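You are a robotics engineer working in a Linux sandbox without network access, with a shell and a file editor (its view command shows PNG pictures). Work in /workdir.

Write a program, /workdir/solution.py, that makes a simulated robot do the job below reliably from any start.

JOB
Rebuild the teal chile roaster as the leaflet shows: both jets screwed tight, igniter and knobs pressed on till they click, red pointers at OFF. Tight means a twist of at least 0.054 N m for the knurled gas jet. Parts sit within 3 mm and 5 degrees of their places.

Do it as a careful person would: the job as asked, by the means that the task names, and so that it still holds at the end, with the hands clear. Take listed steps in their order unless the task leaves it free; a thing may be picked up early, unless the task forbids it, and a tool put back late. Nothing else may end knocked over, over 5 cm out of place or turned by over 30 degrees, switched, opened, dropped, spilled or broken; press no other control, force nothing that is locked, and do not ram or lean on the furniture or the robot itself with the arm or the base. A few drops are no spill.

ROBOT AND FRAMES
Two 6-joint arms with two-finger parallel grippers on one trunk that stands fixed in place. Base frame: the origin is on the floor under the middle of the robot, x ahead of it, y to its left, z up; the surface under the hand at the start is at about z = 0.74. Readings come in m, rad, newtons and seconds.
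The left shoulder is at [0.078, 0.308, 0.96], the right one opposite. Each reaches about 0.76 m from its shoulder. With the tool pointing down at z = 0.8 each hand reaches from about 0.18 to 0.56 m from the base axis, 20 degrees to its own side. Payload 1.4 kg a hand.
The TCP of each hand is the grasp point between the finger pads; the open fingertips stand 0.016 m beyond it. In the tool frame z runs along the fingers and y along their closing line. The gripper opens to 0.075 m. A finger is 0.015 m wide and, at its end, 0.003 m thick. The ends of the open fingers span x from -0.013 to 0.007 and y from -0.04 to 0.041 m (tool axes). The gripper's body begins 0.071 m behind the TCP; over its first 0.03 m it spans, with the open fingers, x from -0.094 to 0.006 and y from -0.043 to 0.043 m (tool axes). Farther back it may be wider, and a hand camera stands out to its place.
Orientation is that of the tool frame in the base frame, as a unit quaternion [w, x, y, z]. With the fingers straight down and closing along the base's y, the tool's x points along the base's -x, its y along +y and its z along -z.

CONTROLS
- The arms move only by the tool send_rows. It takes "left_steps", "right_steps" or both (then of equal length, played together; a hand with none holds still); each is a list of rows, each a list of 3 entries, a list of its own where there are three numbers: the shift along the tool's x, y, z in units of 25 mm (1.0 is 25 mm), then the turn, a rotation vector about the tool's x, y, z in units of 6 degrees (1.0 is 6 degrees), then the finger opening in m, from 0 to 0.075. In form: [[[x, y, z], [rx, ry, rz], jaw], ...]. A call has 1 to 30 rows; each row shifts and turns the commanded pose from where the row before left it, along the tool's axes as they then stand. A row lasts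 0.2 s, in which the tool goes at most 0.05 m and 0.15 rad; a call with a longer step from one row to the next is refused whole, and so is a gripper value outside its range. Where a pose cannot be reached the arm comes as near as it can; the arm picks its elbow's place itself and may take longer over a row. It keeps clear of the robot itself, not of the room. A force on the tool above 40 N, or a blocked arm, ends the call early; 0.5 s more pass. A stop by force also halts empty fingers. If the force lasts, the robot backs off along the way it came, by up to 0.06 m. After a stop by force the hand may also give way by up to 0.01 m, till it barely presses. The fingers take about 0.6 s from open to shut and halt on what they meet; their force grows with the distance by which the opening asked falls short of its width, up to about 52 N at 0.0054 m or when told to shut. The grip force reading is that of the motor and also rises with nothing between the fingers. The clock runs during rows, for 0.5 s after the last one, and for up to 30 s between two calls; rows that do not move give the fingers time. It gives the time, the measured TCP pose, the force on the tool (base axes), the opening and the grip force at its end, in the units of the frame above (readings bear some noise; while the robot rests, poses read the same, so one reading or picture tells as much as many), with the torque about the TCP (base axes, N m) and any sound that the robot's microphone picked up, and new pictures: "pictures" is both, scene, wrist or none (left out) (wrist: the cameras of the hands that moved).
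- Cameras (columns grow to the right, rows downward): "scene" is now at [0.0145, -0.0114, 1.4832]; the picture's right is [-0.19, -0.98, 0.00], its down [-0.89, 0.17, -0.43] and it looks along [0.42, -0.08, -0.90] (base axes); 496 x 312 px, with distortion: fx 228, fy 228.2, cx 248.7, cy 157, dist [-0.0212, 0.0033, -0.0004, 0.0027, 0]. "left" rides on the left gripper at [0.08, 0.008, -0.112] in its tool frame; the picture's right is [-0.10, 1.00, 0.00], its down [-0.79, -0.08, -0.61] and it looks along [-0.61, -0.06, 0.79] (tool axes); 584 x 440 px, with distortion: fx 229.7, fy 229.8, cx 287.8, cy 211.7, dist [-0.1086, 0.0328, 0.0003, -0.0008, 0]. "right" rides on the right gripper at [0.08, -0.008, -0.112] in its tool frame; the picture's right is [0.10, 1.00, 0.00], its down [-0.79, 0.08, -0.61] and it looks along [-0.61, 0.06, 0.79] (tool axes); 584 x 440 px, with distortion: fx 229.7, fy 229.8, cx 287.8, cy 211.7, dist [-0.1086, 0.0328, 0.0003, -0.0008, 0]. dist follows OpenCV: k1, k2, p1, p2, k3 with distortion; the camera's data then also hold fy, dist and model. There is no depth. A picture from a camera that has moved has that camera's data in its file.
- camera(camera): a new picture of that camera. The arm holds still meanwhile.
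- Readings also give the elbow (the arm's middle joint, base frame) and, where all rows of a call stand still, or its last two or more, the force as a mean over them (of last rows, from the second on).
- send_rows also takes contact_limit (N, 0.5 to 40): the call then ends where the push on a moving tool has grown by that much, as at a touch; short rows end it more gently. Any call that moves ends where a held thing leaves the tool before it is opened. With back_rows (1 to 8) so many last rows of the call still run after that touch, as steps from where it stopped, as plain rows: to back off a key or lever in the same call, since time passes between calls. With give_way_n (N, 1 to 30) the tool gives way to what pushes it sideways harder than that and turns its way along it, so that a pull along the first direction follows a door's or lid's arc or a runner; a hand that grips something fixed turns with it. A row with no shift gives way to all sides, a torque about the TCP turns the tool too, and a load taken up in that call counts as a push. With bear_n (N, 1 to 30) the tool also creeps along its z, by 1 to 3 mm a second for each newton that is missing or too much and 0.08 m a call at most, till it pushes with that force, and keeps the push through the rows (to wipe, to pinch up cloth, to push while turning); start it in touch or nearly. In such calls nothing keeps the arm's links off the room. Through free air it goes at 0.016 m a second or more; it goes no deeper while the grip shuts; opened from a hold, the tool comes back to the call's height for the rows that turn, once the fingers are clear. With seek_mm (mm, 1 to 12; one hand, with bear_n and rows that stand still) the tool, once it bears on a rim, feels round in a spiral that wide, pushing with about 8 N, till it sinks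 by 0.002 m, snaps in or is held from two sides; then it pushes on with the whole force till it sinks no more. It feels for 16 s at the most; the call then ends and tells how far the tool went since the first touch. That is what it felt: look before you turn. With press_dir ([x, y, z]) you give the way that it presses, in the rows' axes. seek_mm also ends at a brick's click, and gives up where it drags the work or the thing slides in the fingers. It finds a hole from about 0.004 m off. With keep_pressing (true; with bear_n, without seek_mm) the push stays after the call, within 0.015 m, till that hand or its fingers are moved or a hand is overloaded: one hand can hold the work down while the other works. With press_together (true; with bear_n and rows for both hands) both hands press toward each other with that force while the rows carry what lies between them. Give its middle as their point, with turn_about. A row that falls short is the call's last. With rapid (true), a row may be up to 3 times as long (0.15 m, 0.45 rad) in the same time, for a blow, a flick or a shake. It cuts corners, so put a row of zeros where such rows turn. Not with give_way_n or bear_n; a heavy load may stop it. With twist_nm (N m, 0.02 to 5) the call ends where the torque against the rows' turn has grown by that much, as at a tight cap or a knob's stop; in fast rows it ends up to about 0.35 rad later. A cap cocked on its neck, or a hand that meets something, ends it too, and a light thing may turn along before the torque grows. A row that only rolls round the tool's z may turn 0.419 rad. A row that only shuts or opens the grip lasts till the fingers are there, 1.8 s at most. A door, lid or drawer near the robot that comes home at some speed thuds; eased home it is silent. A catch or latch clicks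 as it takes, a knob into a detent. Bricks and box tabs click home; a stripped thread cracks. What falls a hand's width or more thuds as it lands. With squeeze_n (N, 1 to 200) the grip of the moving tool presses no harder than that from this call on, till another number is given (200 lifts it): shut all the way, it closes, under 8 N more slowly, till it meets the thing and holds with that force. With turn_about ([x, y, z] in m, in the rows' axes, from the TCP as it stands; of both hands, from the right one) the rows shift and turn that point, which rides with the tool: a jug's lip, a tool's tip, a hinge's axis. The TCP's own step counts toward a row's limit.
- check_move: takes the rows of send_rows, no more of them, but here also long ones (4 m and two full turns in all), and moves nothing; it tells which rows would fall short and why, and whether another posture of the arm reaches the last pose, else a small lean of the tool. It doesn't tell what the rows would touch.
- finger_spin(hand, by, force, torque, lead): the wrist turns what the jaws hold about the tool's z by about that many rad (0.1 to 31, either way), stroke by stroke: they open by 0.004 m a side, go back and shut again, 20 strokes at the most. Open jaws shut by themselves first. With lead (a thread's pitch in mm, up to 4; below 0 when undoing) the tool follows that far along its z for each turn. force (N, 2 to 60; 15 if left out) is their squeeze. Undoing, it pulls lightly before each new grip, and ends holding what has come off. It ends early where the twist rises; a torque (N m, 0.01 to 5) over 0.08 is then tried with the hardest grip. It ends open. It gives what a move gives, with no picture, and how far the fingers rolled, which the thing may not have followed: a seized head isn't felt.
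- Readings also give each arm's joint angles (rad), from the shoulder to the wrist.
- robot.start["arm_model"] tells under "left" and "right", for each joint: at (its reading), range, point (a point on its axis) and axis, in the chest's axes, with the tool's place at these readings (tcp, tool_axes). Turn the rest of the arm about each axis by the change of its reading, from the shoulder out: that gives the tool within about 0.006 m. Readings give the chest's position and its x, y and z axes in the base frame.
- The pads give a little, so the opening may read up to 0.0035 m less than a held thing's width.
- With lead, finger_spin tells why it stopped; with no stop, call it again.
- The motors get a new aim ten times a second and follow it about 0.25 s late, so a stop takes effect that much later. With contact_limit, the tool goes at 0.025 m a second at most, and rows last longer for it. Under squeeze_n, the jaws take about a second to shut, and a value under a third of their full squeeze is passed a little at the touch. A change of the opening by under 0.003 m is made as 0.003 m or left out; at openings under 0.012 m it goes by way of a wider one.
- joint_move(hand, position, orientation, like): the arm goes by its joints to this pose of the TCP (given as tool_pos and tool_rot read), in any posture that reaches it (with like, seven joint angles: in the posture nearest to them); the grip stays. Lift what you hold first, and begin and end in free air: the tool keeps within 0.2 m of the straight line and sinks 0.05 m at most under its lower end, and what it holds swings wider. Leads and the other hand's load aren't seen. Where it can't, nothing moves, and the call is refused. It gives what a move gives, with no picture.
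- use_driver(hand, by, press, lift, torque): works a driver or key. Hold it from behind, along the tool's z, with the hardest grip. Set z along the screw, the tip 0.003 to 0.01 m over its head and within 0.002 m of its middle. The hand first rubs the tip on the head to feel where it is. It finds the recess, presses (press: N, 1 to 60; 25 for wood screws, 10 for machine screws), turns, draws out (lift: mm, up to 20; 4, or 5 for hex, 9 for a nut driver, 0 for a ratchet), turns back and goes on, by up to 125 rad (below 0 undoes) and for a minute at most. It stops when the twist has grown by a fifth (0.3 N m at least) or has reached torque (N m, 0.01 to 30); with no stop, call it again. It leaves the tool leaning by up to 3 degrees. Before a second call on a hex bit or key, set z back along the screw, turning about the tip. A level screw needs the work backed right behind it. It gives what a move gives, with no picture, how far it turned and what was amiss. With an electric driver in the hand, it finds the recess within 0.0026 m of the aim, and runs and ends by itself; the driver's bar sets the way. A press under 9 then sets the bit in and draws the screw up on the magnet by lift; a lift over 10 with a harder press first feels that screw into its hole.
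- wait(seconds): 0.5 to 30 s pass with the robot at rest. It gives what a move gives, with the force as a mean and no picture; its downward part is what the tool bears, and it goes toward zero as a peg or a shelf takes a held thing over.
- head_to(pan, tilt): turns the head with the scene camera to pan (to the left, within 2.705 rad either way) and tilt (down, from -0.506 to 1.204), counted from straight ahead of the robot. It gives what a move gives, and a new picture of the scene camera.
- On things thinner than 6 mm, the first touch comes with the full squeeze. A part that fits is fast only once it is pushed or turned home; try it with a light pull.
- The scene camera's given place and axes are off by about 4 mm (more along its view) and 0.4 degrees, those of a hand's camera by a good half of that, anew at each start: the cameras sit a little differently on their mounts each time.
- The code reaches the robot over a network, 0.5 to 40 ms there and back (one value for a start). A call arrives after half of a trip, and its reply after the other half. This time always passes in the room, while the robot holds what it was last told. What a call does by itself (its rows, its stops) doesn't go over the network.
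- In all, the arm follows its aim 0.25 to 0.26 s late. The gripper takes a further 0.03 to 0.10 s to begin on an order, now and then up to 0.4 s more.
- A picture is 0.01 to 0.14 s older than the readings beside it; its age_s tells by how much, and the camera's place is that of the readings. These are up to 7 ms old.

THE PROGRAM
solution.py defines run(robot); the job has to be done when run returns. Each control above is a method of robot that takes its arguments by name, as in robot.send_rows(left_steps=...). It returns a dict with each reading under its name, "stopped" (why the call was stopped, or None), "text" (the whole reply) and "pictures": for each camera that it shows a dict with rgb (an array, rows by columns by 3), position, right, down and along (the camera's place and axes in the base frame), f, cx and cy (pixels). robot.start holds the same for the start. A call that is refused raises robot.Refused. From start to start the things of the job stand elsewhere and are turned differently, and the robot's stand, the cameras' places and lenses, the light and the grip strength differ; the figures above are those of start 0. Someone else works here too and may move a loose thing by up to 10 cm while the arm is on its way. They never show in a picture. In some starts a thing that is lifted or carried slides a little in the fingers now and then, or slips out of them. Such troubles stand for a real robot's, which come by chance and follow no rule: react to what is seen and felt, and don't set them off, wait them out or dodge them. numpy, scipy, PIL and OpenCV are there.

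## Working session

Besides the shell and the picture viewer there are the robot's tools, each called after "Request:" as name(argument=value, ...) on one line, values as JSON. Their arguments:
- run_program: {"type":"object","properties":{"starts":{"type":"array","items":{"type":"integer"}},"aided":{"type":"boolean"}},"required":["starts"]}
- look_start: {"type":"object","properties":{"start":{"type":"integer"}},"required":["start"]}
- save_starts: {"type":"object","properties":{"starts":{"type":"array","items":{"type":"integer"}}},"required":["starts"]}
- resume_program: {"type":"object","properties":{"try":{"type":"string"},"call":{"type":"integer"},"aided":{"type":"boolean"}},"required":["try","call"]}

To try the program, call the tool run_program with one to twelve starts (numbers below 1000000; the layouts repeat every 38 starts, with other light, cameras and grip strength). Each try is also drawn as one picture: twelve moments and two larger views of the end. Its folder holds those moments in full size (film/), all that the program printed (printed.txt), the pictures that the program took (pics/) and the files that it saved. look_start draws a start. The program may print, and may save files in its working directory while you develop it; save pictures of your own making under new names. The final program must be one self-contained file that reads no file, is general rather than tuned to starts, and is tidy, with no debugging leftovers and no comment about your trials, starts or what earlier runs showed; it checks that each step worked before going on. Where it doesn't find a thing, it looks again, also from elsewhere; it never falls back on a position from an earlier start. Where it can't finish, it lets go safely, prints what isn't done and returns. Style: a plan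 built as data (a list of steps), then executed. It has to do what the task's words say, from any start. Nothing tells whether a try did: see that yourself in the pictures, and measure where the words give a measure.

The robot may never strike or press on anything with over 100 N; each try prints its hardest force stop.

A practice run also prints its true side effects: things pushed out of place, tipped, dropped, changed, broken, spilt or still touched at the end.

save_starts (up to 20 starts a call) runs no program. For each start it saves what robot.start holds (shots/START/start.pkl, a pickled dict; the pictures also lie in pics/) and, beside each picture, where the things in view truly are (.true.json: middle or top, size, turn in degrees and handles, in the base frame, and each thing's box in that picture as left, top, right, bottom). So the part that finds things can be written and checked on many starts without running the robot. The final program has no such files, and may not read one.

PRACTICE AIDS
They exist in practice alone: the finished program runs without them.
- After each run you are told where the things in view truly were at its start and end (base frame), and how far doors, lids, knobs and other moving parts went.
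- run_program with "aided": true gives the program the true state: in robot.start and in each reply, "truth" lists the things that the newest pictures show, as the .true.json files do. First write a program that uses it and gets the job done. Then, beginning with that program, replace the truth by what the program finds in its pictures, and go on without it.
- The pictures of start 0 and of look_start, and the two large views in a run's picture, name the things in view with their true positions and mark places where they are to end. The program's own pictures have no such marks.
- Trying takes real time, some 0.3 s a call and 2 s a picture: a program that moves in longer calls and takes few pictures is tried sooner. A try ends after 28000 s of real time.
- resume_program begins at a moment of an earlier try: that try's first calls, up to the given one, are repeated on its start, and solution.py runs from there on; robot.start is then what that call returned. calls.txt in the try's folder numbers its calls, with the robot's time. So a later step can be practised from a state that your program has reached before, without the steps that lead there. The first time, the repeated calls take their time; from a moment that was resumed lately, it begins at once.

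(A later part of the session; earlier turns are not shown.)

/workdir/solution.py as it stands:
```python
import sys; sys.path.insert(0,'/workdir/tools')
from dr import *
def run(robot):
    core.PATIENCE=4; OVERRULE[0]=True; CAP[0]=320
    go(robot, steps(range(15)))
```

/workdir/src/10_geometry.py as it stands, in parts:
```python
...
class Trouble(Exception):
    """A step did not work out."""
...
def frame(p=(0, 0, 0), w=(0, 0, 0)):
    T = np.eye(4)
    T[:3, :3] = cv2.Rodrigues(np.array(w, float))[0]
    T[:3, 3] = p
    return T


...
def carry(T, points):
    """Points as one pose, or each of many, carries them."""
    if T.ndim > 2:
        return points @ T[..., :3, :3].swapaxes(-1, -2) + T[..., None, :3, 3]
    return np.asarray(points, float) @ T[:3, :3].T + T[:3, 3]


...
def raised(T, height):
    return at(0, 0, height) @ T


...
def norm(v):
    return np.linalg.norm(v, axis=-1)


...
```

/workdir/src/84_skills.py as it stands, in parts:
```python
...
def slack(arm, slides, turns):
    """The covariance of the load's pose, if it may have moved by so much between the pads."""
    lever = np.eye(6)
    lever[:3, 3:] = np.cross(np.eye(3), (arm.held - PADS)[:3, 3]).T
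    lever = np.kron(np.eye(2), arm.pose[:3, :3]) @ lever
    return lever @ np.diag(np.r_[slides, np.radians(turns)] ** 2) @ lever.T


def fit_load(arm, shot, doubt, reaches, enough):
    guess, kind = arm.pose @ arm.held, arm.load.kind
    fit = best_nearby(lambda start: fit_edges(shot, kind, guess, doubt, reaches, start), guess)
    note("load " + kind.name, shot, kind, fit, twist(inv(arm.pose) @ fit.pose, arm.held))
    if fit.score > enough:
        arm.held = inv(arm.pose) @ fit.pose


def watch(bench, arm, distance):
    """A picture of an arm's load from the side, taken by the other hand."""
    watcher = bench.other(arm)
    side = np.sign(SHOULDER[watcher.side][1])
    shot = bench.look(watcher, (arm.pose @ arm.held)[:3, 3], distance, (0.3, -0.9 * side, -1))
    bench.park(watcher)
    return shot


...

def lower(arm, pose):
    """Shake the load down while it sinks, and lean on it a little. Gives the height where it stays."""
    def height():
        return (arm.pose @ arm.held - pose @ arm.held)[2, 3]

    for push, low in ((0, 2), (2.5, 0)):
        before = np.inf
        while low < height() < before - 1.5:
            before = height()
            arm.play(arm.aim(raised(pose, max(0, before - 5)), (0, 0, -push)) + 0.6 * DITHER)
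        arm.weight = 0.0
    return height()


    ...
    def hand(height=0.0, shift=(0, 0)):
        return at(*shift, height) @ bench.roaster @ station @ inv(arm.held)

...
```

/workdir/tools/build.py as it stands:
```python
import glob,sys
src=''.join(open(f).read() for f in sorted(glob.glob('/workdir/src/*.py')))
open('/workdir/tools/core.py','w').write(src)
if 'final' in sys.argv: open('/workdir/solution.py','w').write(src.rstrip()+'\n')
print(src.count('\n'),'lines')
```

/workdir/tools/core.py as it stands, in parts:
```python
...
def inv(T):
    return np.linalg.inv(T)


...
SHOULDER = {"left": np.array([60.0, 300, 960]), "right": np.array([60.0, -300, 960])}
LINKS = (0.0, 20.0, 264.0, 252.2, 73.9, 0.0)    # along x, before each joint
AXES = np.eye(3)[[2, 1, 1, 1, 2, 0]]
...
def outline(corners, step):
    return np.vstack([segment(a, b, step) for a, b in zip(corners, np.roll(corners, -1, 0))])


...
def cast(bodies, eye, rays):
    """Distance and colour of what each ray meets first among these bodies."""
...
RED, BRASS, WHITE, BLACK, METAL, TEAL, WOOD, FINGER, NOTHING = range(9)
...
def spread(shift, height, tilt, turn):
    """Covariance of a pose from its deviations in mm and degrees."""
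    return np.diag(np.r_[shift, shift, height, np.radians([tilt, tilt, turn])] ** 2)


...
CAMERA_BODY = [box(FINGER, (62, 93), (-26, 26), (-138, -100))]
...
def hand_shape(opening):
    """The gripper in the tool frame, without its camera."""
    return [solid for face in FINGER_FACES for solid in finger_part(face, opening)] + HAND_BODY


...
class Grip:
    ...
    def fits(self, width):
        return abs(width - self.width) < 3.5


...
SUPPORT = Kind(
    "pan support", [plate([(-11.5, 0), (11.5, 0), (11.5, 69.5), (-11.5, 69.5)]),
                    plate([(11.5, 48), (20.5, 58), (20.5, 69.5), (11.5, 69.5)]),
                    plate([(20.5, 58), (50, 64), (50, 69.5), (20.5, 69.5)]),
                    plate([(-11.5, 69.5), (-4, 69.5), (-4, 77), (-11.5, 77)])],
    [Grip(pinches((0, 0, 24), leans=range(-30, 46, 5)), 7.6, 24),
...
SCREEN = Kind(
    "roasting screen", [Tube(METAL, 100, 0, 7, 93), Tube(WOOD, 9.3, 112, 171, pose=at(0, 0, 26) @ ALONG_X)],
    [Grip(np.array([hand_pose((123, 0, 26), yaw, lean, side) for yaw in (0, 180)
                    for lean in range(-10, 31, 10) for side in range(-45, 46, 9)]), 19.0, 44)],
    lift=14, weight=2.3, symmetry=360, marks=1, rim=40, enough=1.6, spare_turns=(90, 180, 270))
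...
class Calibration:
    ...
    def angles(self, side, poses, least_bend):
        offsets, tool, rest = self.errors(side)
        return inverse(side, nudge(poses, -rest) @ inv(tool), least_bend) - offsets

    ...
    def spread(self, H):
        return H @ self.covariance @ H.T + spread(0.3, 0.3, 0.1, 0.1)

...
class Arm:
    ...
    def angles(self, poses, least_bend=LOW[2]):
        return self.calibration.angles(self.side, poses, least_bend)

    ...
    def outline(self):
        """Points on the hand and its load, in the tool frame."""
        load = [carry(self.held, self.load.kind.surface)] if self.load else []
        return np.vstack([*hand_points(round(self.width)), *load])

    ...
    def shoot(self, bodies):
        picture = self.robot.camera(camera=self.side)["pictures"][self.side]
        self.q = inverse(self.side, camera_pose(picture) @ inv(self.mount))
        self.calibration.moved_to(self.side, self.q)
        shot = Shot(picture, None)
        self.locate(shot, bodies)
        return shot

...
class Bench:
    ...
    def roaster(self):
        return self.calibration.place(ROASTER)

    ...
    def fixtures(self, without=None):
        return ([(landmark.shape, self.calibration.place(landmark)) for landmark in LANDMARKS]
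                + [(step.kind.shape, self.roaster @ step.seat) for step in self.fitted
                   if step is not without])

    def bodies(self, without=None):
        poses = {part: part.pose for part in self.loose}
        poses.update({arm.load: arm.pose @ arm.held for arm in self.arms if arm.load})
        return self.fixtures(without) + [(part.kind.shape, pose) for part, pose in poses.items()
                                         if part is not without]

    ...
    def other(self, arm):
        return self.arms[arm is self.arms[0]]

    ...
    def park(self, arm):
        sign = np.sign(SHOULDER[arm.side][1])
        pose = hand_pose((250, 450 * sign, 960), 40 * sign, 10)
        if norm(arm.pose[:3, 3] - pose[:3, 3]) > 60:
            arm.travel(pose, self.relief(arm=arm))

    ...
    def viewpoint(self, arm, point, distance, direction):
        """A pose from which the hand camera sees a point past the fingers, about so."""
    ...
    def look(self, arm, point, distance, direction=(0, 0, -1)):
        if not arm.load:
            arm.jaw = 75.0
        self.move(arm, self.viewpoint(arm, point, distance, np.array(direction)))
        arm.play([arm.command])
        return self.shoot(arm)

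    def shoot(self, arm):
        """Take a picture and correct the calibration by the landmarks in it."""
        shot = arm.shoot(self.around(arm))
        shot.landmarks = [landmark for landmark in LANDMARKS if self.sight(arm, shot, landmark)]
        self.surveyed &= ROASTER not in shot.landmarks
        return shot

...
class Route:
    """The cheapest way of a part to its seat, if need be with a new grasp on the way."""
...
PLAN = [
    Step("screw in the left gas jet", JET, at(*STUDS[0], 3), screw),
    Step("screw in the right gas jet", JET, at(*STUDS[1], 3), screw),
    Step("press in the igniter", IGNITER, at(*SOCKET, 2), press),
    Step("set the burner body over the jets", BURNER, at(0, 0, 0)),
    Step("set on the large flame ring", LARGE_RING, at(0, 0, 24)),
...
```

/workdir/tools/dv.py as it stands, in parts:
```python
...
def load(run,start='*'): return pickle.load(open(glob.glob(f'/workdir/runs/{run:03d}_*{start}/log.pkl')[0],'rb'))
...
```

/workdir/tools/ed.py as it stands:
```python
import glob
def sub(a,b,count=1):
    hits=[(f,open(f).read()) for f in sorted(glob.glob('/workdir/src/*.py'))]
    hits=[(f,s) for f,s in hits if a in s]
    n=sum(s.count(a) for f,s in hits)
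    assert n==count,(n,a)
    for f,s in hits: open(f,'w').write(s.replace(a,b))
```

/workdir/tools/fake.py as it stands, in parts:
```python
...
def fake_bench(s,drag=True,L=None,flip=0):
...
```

```bash
cd /workdir; python - <<'EOF'
s=open('/workdir/src/84_skills.py').read()
a=s.index('def watch(bench'); b=s.index('def lower(')
s=s[:a]+'''def watch_load(bench, arm, distance, *fitting):
    """Fit an arm's load to a picture that the other hand takes from the side, if it can."""
    watcher = bench.other(arm)
    side = np.sign(SHOULDER[watcher.side][1])
    with suppress(Unseen):
        shot = bench.look(watcher, (arm.pose @ arm.held)[:3, 3], distance, (0.3, -0.9 * side, -1))
        if shot.landmarks:
            fit_load(arm, shot, *fitting)
    bench.park(watcher)


def measure_load(bench, arm):
    """Fit the part in the hand. Its own camera sees a support edge on, and little of the screen."""
    shot, kind = bench.shoot(arm), arm.load.kind
    if not arm.hold.fits(arm.width):
        raise Trouble(f"the {kind.name} is no longer in the hand")
    if kind is SUPPORT:
        watch_load(bench, arm, 240, slack(arm, (3, 0.1, 3), (0.1, 3, 0.1)), (6, 4, 3, 2, 2), 0.5)
    else:
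        fit_load(arm, shot, slack(arm, (2, 0.7, 1.2), (1.5, 3, 2)), (9, 6, 4, 3, 2, 2), 0.4)
    if kind is SCREEN and (arm.pose @ arm.held - arm.pose)[1, 3] * np.sign(SHOULDER[arm.side][1]) < -50:
        watch_load(bench, arm, 270, spread(4, 6, 4, 2), (12, 9, 6, 4, 3, 2, 2), 0.4)
    return shot


'''+s[b:]
open('/workdir/src/84_skills.py','w').write(s)
EOF
python tools/build.py; cat > tools/t_watch.py <<'EOF'
from fake import *
for s in map(int,sys.argv[1:]):
    b=fake_bench(s); out=''
    for step in PLAN[:8]: b.loose.remove(next(p for p in b.loose if p.kind is step.kind)); b.fitted.append(step)
    for step in PLAN[8:12]:
        r=min((Route(b,p,step) for p in b.loose if p.kind is step.kind),key=lambda r:r.cost)
        for n in range(4):
            a=r.arm; a.hold=r.grip; a.held=inv(r.grasp); a.load=r.part; b.loose.remove(r.part)
            d=Route(b,r.part,step); H=raised(d.station,28)@r.grasp; a.q=a.angles(H)
            T=frame(SHOULDER[a.side])
            for link,axis,angle in list(zip(LINKS,AXES,a.q))[:3]: T=T@frame((link,0,0),axis*angle)
            a.reply=dict(a.reply); a.reply[a.side+'_elbow']=T[:3,3]/1000; a.width=7
            w=b.other(a); side=np.sign(SHOULDER[w.side][1]); p=(H@a.held)[:3,3]; dirn=np.array((0.3,-0.9*side,-1))
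            try:
                V=b.viewpoint(w,p,240,dirn); eye=(V@w.mount)[:3,3]; ray=(p-eye)/norm(p-eye)
                nrm=(d.station)[:3,1]
                pts=carry(H@a.held,SUPPORT.surface); pts=pts[SUPPORT.surface[:,2]<30]; rr=pts-eye
                dep,_=cast([(hand_shape(7),H),(CAMERA_BODY,H),*b.fixtures()],eye,rr/norm(rr)[:,None])
                out+=' %s d%.0f el%.0f face%.0f v%.1f|'%(a.side[0],norm(p-eye),np.degrees(np.arcsin(-ray[2])),np.degrees(np.arccos(abs(ray[:2]@nrm[:2])/norm(ray[:2]))),(dep>norm(rr)-1).mean())
            except Unseen: out+=' %s NONE|'%a.side[0]
            a.load=None; b.loose.append(r.part); r.part.pose=d.station
            if d.final: break
            r=Route(b,r.part,step)
        b.loose.remove(r.part); b.fitted.append(step)
    print(s,'y%.0f'%b.roaster[1,3],out,flush=True)
EOF
cd tools; timeout 500 python t_watch.py 0 1 2 3 9 18 23 24 26 2>&1 | tail -20
```

```text
2049 lines
0 y-53  r d269 el38 face54 v0.9| l d299 el38 face63 v0.8| r d359 el48 face63 v0.6| r d269 el48 face58 v0.8| r d269 el48 face15 v0.9|
1 y1  r d269 el38 face59 v0.9| l d299 el38 face59 v0.8| r d299 el38 face60 v0.8| r d269 el48 face63 v0.8| r d239 el38 face34 v0.9|
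2 y0  r d299 el48 face63 v0.8| l d299 el38 face60 v0.8| r d299 el38 face60 v0.8| r d239 el43 face61 v0.8| r d239 el38 face35 v0.9|
3 y-110  r d299 el48 face52 v0.8| l d359 el45 face69 v0.1| r d359 el48 face58 v0.5| r d269 el48 face52 v0.8| r d269 el43 face17 v0.9|
9 y-2  r d299 el48 face15 v0.9| r d299 el48 face60 v0.8| r d359 el48 face64 v0.0| r d299 el34 face19 v0.9| l d299 el43 face58 v0.8|
18 y-100  r d299 el48 face52 v0.8| l d359 el45 face68 v0.1| r d359 el48 face59 v0.4| r d269 el48 face52 v0.8| r d269 el43 face17 v0.9|
23 y-106  r d299 el48 face20 v0.9| r d299 el43 face74 v0.9| r d359 el48 face58 v0.8| r d299 el48 face21 v0.9| l d359 el45 face65 v0.2|
24 y-100  r d299 el48 face49 v0.8| l d359 el45 face70 v0.1| r d359 el48 face57 v0.6| r d239 el43 face72 v0.9| r d269 el43 face19 v0.9|
26 y104  r d299 el36 face16 v0.9| l d359 el48 face60 v0.5| r d359 el45 face53 v0.8| r d299 el50 face29 v0.8| l d269 el43 face15 v0.9| r d299 el50 face29 v0.8|
```

```bash
cd /workdir; cat > /tmp/e1.py <<'EOF'
import sys; sys.path.insert(0,'/workdir/tools')
from ed import sub
sub('''        other = self.other(arm)
        hand = [(hand_shape(round(other.width)), other.pose), (CAMERA_BODY, other.pose)]
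        return self.bodies(without) + (hand if other.load else [])
''','''        return self.bodies(without) + self.busy_hand(self.other(arm))

    def busy_hand(self, arm):
        return [(hand_shape(round(arm.width)), arm.pose), (CAMERA_BODY, arm.pose)] if arm.load else []
''')
sub('''        relief, points, options = self.relief(arm=arm), arm.outline(), []
''','''        slant += 60 * (cast(self.busy_hand(self.other(arm)), point, -sights)[1] == FINGER)
        relief, points, options = self.relief(arm=arm), arm.outline(), []
''')
sub('''    watcher = bench.other(arm)
    side = np.sign(SHOULDER[watcher.side][1])
    with suppress(Unseen):
        shot = bench.look(watcher, (arm.pose @ arm.held)[:3, 3], distance, (0.3, -0.9 * side, -1))
''','''    watcher, load = bench.other(arm), arm.pose @ arm.held
    face = load[:3, 1] if arm.load.kind is SUPPORT else np.array([0, 1, 0])
    face = face * np.sign(face @ (0.3, np.sign(SHOULDER[arm.side][1]), 0))
    with suppress(Unseen):
        shot = bench.look(watcher, load[:3, 3], distance, face + (0.2, 0, -0.9))
''')
EOF
python /tmp/e1.py; python tools/build.py; cd tools; sed -i 's/dirn=np.array((0.3,-0.9\*side,-1))/face=d.station[:3,1]; face=face*np.sign(face@(0.3,-side,0)); dirn=face+(0.2,0,-0.9)/' t_watch.py; timeout 500 python t_watch.py 0 1 2 3 9 18 23 24 26 2>&1 | tail -20
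```

```text
2052 lines
0 y-53  r d299 el36 face25 v0.9| l d359 el41 face33 v0.9| r d299 el31 face27 v0.9| r d299 el41 face24 v0.9| r d269 el38 face3 v0.9|
1 y1  r d269 el31 face23 v0.9| l d299 el31 face30 v0.9| r d299 el31 face30 v0.9| r d269 el31 face23 v0.9| r d269 el36 face2 v0.9|
2 y0  r d299 el41 face29 v0.9| l d299 el31 face30 v0.9| r d359 el41 face29 v0.9| r d269 el31 face23 v0.9| r d269 el36 face2 v0.9|
3 y-110  r d299 el41 face18 v0.9| l d359 el45 face55 v0.8| r d299 el26 face23 v1.0| r d299 el41 face18 v0.9| r d269 el38 face0 v0.9|
9 y-2  r d299 el34 face9 v0.9| r d269 el31 face21 v0.9| r d359 el41 face28 v0.9| r d299 el38 face7 v1.0| l d299 el31 face28 v0.9|
18 y-100  r d299 el41 face19 v0.9| l d359 el36 face39 v0.9| r d299 el31 face24 v0.9| r d299 el41 face19 v0.9| r d269 el38 face0 v0.9|
23 y-106  r d299 el38 face1 v0.9| r d299 el34 face28 v0.9| r d299 el31 face23 v0.9| r d299 el34 face8 v1.0| l d299 el26 face37 v0.9|
24 y-100  r d299 el41 face15 v0.9| l d359 el36 face41 v0.9| r d299 el31 face21 v0.9| r d299 el46 face14 v0.9| r d269 el38 face3 v0.9|
26 y104  r d269 el38 face3 v0.9| l d269 el21 face26 v1.0| r d359 el36 face37 v0.9| r d239 el43 face4 v0.9| l d269 el38 face2 v0.9| r d239 el43 face4 v0.9|
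```

Request:
run_program(starts=[8,15,16,18,19,21], aided=true)

```text
start 8: the program ran to its end; ended at 1909 s after 1022 calls; force stops 0; side effects: none; picture: runs/044_start8/film.png
truly, at the start (base frame, m): chile roaster middle [0.623, 0.05, 0.779], turned -90.0 degrees; burner body middle [0.731, 0.264, 0.767], turned -109.0 degrees; large flame ring middle [0.697, 0.417, 0.753], turned -90.0 degrees; large flame cover middle [0.548, 0.415, 0.752], turned -90.0 degrees; small flame ring middle [0.58, 0.233, 0.753], turned -90.0 degrees; small flame cover middle [0.58, 0.305, 0.753], turned -90.0 degrees; pan support middle [0.514, -0.235, 0.784], turned -180.0 degrees; pan support middle [0.514, -0.275, 0.784], turned -180.0 degrees; pan support middle [0.514, -0.315, 0.784], turned -180.0 degrees; pan support middle [0.514, -0.355, 0.784], turned -180.0 degrees; roasting screen middle [0.672, -0.25, 0.758], turned -90.0 degrees; knurled gas jet middle [0.472, -0.135, 0.77], turned -90.0 degrees; knurled gas jet middle [0.518, -0.135, 0.77], turned -90.0 degrees; spark igniter middle [0.495, -0.185, 0.769], turned -90.0 degrees; gas knob middle [0.495, 0.237, 0.76], turned -65.0 degrees; gas knob middle [0.445, 0.302, 0.757], turned -25.0 degrees
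truly, at the end (base frame, m): chile roaster middle [0.336, 0.043, 0.779], turned -83.0 degrees; burner body middle [0.356, 0.045, 0.822], turned -83.0 degrees; large flame ring middle [0.356, 0.044, 0.831], turned 162.0 degrees; large flame cover middle [0.357, 0.045, 0.838], turned -86.0 degrees; small flame ring middle [0.357, 0.045, 0.843], turned 172.0 degrees; small flame cover middle [0.357, 0.045, 0.851], turned -83.0 degrees; pan support middle [0.421, -0.004, 0.839], turned -38.0 degrees; pan support middle [0.407, 0.11, 0.839], turned 52.0 degrees; pan support middle [0.294, 0.096, 0.839], turned 142.0 degrees; pan support middle [0.307, -0.017, 0.839], turned -128.0 degrees; roasting screen middle [0.493, -0.246, 0.793], turned -132.0 degrees; spark igniter middle [0.495, -0.185, 0.769], turned -92.0 degrees; gas knob middle [0.214, 0.084, 0.816], turned -83.0 degrees; gas knob middle [0.227, -0.025, 0.816], turned -83.0 degrees; mill spindle middle [0.495, 0.548, 0.838], turned -90.0 degrees; crank washer middle [0.495, 0.598, 0.778], turned -90.0 degrees

start 15: the program ran to its end; ended at 1828 s after 974 calls; force stops 0; side effects: none; picture: runs/044_start15/film.png
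truly, at the start (base frame, m): chile roaster middle [0.545, -0.015, 0.779], turned -92.0 degrees; burner body middle [0.647, 0.221, 0.767], turned -90.0 degrees; large flame ring middle [0.686, 0.365, 0.753], turned 8.0 degrees; large flame cover middle [0.498, 0.365, 0.752], turned -90.0 degrees; small flame ring middle [0.543, 0.254, 0.753], turned -71.0 degrees; small flame cover middle [0.373, 0.318, 0.747], turned -172.0 degrees; pan support middle [0.464, -0.285, 0.784], turned -180.0 degrees; pan support middle [0.464, -0.325, 0.784], turned -180.0 degrees; pan support middle [0.464, -0.365, 0.784], turned -180.0 degrees; pan support middle [0.464, -0.405, 0.784], turned -180.0 degrees; roasting screen middle [0.621, -0.306, 0.758], turned -88.0 degrees; knurled gas jet middle [0.422, -0.185, 0.77], turned -90.0 degrees; knurled gas jet middle [0.468, -0.185, 0.77], turned -90.0 degrees; spark igniter middle [0.445, -0.235, 0.769], turned -90.0 degrees; gas knob middle [0.416, 0.196, 0.76], turned 139.0 degrees; gas knob middle [0.471, 0.267, 0.76], turned -11.0 degrees
truly, at the end (base frame, m): chile roaster middle [0.327, -0.008, 0.779], turned -99.0 degrees; burner body middle [0.347, -0.011, 0.822], turned -99.0 degrees; large flame ring middle [0.347, -0.012, 0.831], turned -106.0 degrees; large flame cover middle [0.347, -0.013, 0.838], turned -105.0 degrees; small flame ring middle [0.347, -0.011, 0.843], turned 39.0 degrees; small flame cover middle [0.347, -0.011, 0.851], turned -136.0 degrees; pan support middle [0.301, 0.054, 0.839], turned 126.0 degrees; pan support middle [0.395, -0.077, 0.839], turned -54.0 degrees; pan support middle [0.282, -0.058, 0.839], turned -144.0 degrees; pan support middle [0.414, 0.036, 0.839], turned 36.0 degrees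; roasting screen middle [0.343, -0.047, 0.888], turned -101.0 degrees; spark igniter middle [0.275, 0.001, 0.817], turned -99.0 degrees; gas knob middle [0.221, 0.066, 0.816], turned -99.0 degrees; gas knob middle [0.204, -0.043, 0.817], turned -100.0 degrees; mill spindle middle [0.445, 0.498, 0.838], turned -90.0 degrees; crank washer middle [0.445, 0.548, 0.778], turned -90.0 degrees

start 16: the program ran to its end; ended at 1792 s after 982 calls; force stops 0; side effects: none; picture: runs/044_start16/film.png
truly, at the start (base frame, m): chile roaster middle [0.555, 0.003, 0.779], turned -88.0 degrees; burner body middle [0.702, 0.218, 0.767], turned -177.0 degrees; large flame ring middle [0.647, 0.367, 0.753], turned -90.0 degrees; large flame cover middle [0.498, 0.365, 0.752], turned -90.0 degrees; small flame ring middle [0.55, 0.236, 0.753], turned -95.0 degrees; small flame cover middle [0.363, 0.289, 0.747], turned 145.0 degrees; pan support middle [0.466, -0.275, 0.784], turned -178.0 degrees; pan support middle [0.468, -0.315, 0.784], turned -178.0 degrees; pan support middle [0.469, -0.355, 0.784], turned -178.0 degrees; pan support middle [0.47, -0.395, 0.784], turned -178.0 degrees; roasting screen middle [0.622, -0.3, 0.758], turned -90.0 degrees; knurled gas jet middle [0.421, -0.176, 0.77], turned -88.0 degrees; knurled gas jet middle [0.467, -0.175, 0.77], turned -88.0 degrees; spark igniter middle [0.446, -0.226, 0.769], turned -88.0 degrees; gas knob middle [0.492, 0.178, 0.76], turned -86.0 degrees; gas knob middle [0.445, 0.259, 0.76], turned -125.0 degrees
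truly, at the end (base frame, m): chile roaster middle [0.328, -0.004, 0.779], turned -80.0 degrees; burner body middle [0.351, 0.0, 0.822], turned 91.0 degrees; large flame ring middle [0.351, -0.001, 0.831], turned -82.0 degrees; large flame cover middle [0.35, -0.001, 0.838], turned -82.0 degrees; small flame ring middle [0.351, 0.0, 0.843], turned -87.0 degrees; small flame cover middle [0.351, 0.0, 0.851], turned 170.0 degrees; pan support middle [0.283, 0.046, 0.839], turned 145.0 degrees; pan support middle [0.304, -0.067, 0.839], turned -125.0 degrees; pan support middle [0.396, 0.066, 0.839], turned 55.0 degrees; pan support middle [0.417, -0.047, 0.839], turned -35.0 degrees; roasting screen middle [0.353, -0.036, 0.888], turned -80.0 degrees; spark igniter middle [0.277, -0.013, 0.817], turned -79.0 degrees; gas knob middle [0.224, -0.079, 0.816], turned -79.0 degrees; gas knob middle [0.205, 0.03, 0.817], turned -80.0 degrees; mill spindle middle [0.445, 0.498, 0.838], turned -90.0 degrees; crank washer middle [0.445, 0.548, 0.778], turned -90.0 degrees

start 18: the program ran to its end; ended at 1919 s after 1014 calls; force stops 0; side effects: none; picture: runs/044_start18/film.png
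truly, at the start (base frame, m): chile roaster middle [0.573, -0.1, 0.779], turned -90.0 degrees; burner body middle [0.656, 0.112, 0.767], turned -19.0 degrees; large flame ring middle [0.719, 0.258, 0.752], turned -95.0 degrees; large flame cover middle [0.47, 0.26, 0.752], turned 169.0 degrees; small flame ring middle [0.53, 0.083, 0.753], turned -90.0 degrees; small flame cover middle [0.526, 0.144, 0.753], turned -2.0 degrees; pan support middle [0.464, -0.374, 0.784], turned -180.0 degrees; pan support middle [0.464, -0.414, 0.784], turned -180.0 degrees; pan support middle [0.464, -0.454, 0.784], turned -180.0 degrees; pan support middle [0.464, -0.494, 0.784], turned -180.0 degrees; roasting screen middle [0.622, -0.4, 0.758], turned -90.0 degrees; knurled gas jet middle [0.422, -0.274, 0.77], turned -90.0 degrees; knurled gas jet middle [0.468, -0.274, 0.77], turned -90.0 degrees; spark igniter middle [0.389, -0.318, 0.746], turned -141.0 degrees; gas knob middle [0.445, 0.087, 0.76], turned -65.0 degrees; gas knob middle [0.379, 0.141, 0.754], turned -61.0 degrees
truly, at the end (base frame, m): chile roaster middle [0.323, -0.093, 0.779], turned -94.0 degrees; burner body middle [0.344, -0.095, 0.822], turned -96.0 degrees; large flame ring middle [0.344, -0.094, 0.831], turned 161.0 degrees; large flame cover middle [0.345, -0.094, 0.838], turned 137.0 degrees; small flame ring middle [0.345, -0.095, 0.843], turned 177.0 degrees; small flame cover middle [0.345, -0.094, 0.851], turned -36.0 degrees; pan support middle [0.406, -0.041, 0.839], turned 41.0 degrees; pan support middle [0.397, -0.156, 0.839], turned -49.0 degrees; pan support middle [0.292, -0.033, 0.839], turned 131.0 degrees; pan support middle [0.283, -0.147, 0.839], turned -139.0 degrees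; roasting screen middle [0.341, -0.132, 0.888], turned -94.0 degrees; spark igniter middle [0.271, -0.089, 0.817], turned -32.0 degrees; gas knob middle [0.211, -0.029, 0.816], turned -94.0 degrees; gas knob middle [0.203, -0.139, 0.817], turned -95.0 degrees; mill spindle middle [0.445, 0.398, 0.838], turned -90.0 degrees; crank washer middle [0.445, 0.448, 0.778], turned -90.0 degrees

start 19: the program ran to its end; ended at 2491 s after 1327 calls; force stops 0; side effects: none; picture: runs/044_start19/film.png
truly, at the start (base frame, m): chile roaster middle [0.61, 0.056, 0.779], turned -87.0 degrees; burner body middle [0.697, 0.271, 0.767], turned -90.0 degrees; large flame ring middle [0.713, 0.413, 0.753], turned -159.0 degrees; large flame cover middle [0.548, 0.415, 0.752], turned -90.0 degrees; small flame ring middle [0.58, 0.233, 0.753], turned -90.0 degrees; small flame cover middle [0.58, 0.305, 0.753], turned -90.0 degrees; pan support middle [0.521, -0.225, 0.784], turned -179.0 degrees; pan support middle [0.522, -0.265, 0.784], turned -179.0 degrees; pan support middle [0.522, -0.305, 0.784], turned -179.0 degrees; pan support middle [0.523, -0.345, 0.784], turned -179.0 degrees; roasting screen middle [0.672, -0.25, 0.758], turned -90.0 degrees; knurled gas jet middle [0.477, -0.126, 0.77], turned -89.0 degrees; knurled gas jet middle [0.523, -0.125, 0.77], turned -89.0 degrees; spark igniter middle [0.501, -0.175, 0.769], turned -89.0 degrees; gas knob middle [0.477, 0.231, 0.76], turned 60.0 degrees; gas knob middle [0.466, 0.314, 0.76], turned -25.0 degrees
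truly, at the end (base frame, m): chile roaster middle [0.328, 0.044, 0.779], turned -82.0 degrees; burner body middle [0.351, 0.046, 0.822], turned -81.0 degrees; large flame ring middle [0.351, 0.047, 0.831], turned 88.0 degrees; large flame cover middle [0.35, 0.046, 0.838], turned -88.0 degrees; small flame ring middle [0.351, 0.047, 0.843], turned -82.0 degrees; small flame cover middle [0.351, 0.047, 0.851], turned -85.0 degrees; pan support middle [0.3, -0.018, 0.839], turned -128.0 degrees; pan support middle [0.286, 0.096, 0.839], turned 143.0 degrees; pan support middle [0.399, 0.112, 0.839], turned 53.0 degrees; pan support middle [0.414, -0.002, 0.839], turned -37.0 degrees; roasting screen middle [0.353, 0.01, 0.888], turned -82.0 degrees; spark igniter middle [0.276, 0.037, 0.817], turned 104.0 degrees; gas knob middle [0.479, 0.231, 0.76], turned 59.0 degrees; gas knob middle [0.206, 0.083, 0.817], turned -82.0 degrees; mill spindle middle [0.495, 0.548, 0.838], turned -90.0 degrees; crank washer middle [0.495, 0.598, 0.778], turned -90.0 degrees

start 21: the program ran to its end; ended at 1710 s after 927 calls; force stops 0; side effects: none; picture: runs/044_start21/film.png
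truly, at the start (base frame, m): chile roaster middle [0.566, -0.068, 0.779], turned -90.0 degrees; burner body middle [0.647, 0.171, 0.767], turned -90.0 degrees; large flame ring middle [0.647, 0.317, 0.753], turned -90.0 degrees; large flame cover middle [0.498, 0.315, 0.752], turned -90.0 degrees; small flame ring middle [0.53, 0.133, 0.753], turned -90.0 degrees; small flame cover middle [0.351, 0.311, 0.747], turned 163.0 degrees; pan support middle [0.464, -0.335, 0.784], turned -180.0 degrees; pan support middle [0.464, -0.375, 0.784], turned -180.0 degrees; pan support middle [0.464, -0.415, 0.784], turned -180.0 degrees; pan support middle [0.464, -0.455, 0.784], turned -180.0 degrees; roasting screen middle [0.616, -0.355, 0.758], turned -90.0 degrees; knurled gas jet middle [0.422, -0.235, 0.77], turned -90.0 degrees; gas knob middle [0.398, 0.136, 0.758], turned 79.0 degrees; gas knob middle [0.395, 0.203, 0.757], turned -110.0 degrees; mill spindle middle [0.445, 0.448, 0.838], turned -90.0 degrees; crank washer middle [0.445, 0.498, 0.778], turned -90.0 degrees
truly, at the end (base frame, m): chile roaster middle [0.327, -0.061, 0.779], turned -99.0 degrees; burner body middle [0.349, -0.064, 0.822], turned -99.0 degrees; large flame ring middle [0.348, -0.065, 0.831], turned -97.0 degrees; large flame cover middle [0.347, -0.065, 0.838], turned -162.0 degrees; small flame ring middle [0.349, -0.064, 0.843], turned 20.0 degrees; small flame cover middle [0.348, -0.064, 0.851], turned 3.0 degrees; pan support middle [0.414, -0.017, 0.839], turned 36.0 degrees; pan support middle [0.396, -0.131, 0.839], turned -55.0 degrees; pan support middle [0.301, 0.001, 0.839], turned 125.0 degrees; pan support middle [0.282, -0.112, 0.839], turned -144.0 degrees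; roasting screen middle [0.34, -0.1, 0.888], turned -99.0 degrees; spark igniter middle [0.276, -0.052, 0.817], turned -100.0 degrees; gas knob middle [0.204, -0.096, 0.817], turned -100.0 degrees; gas knob middle [0.221, 0.012, 0.816], turned -100.0 degrees; mill spindle middle [0.445, 0.448, 0.838], turned -90.0 degrees; crank washer middle [0.445, 0.498, 0.778], turned -90.0 degrees
```

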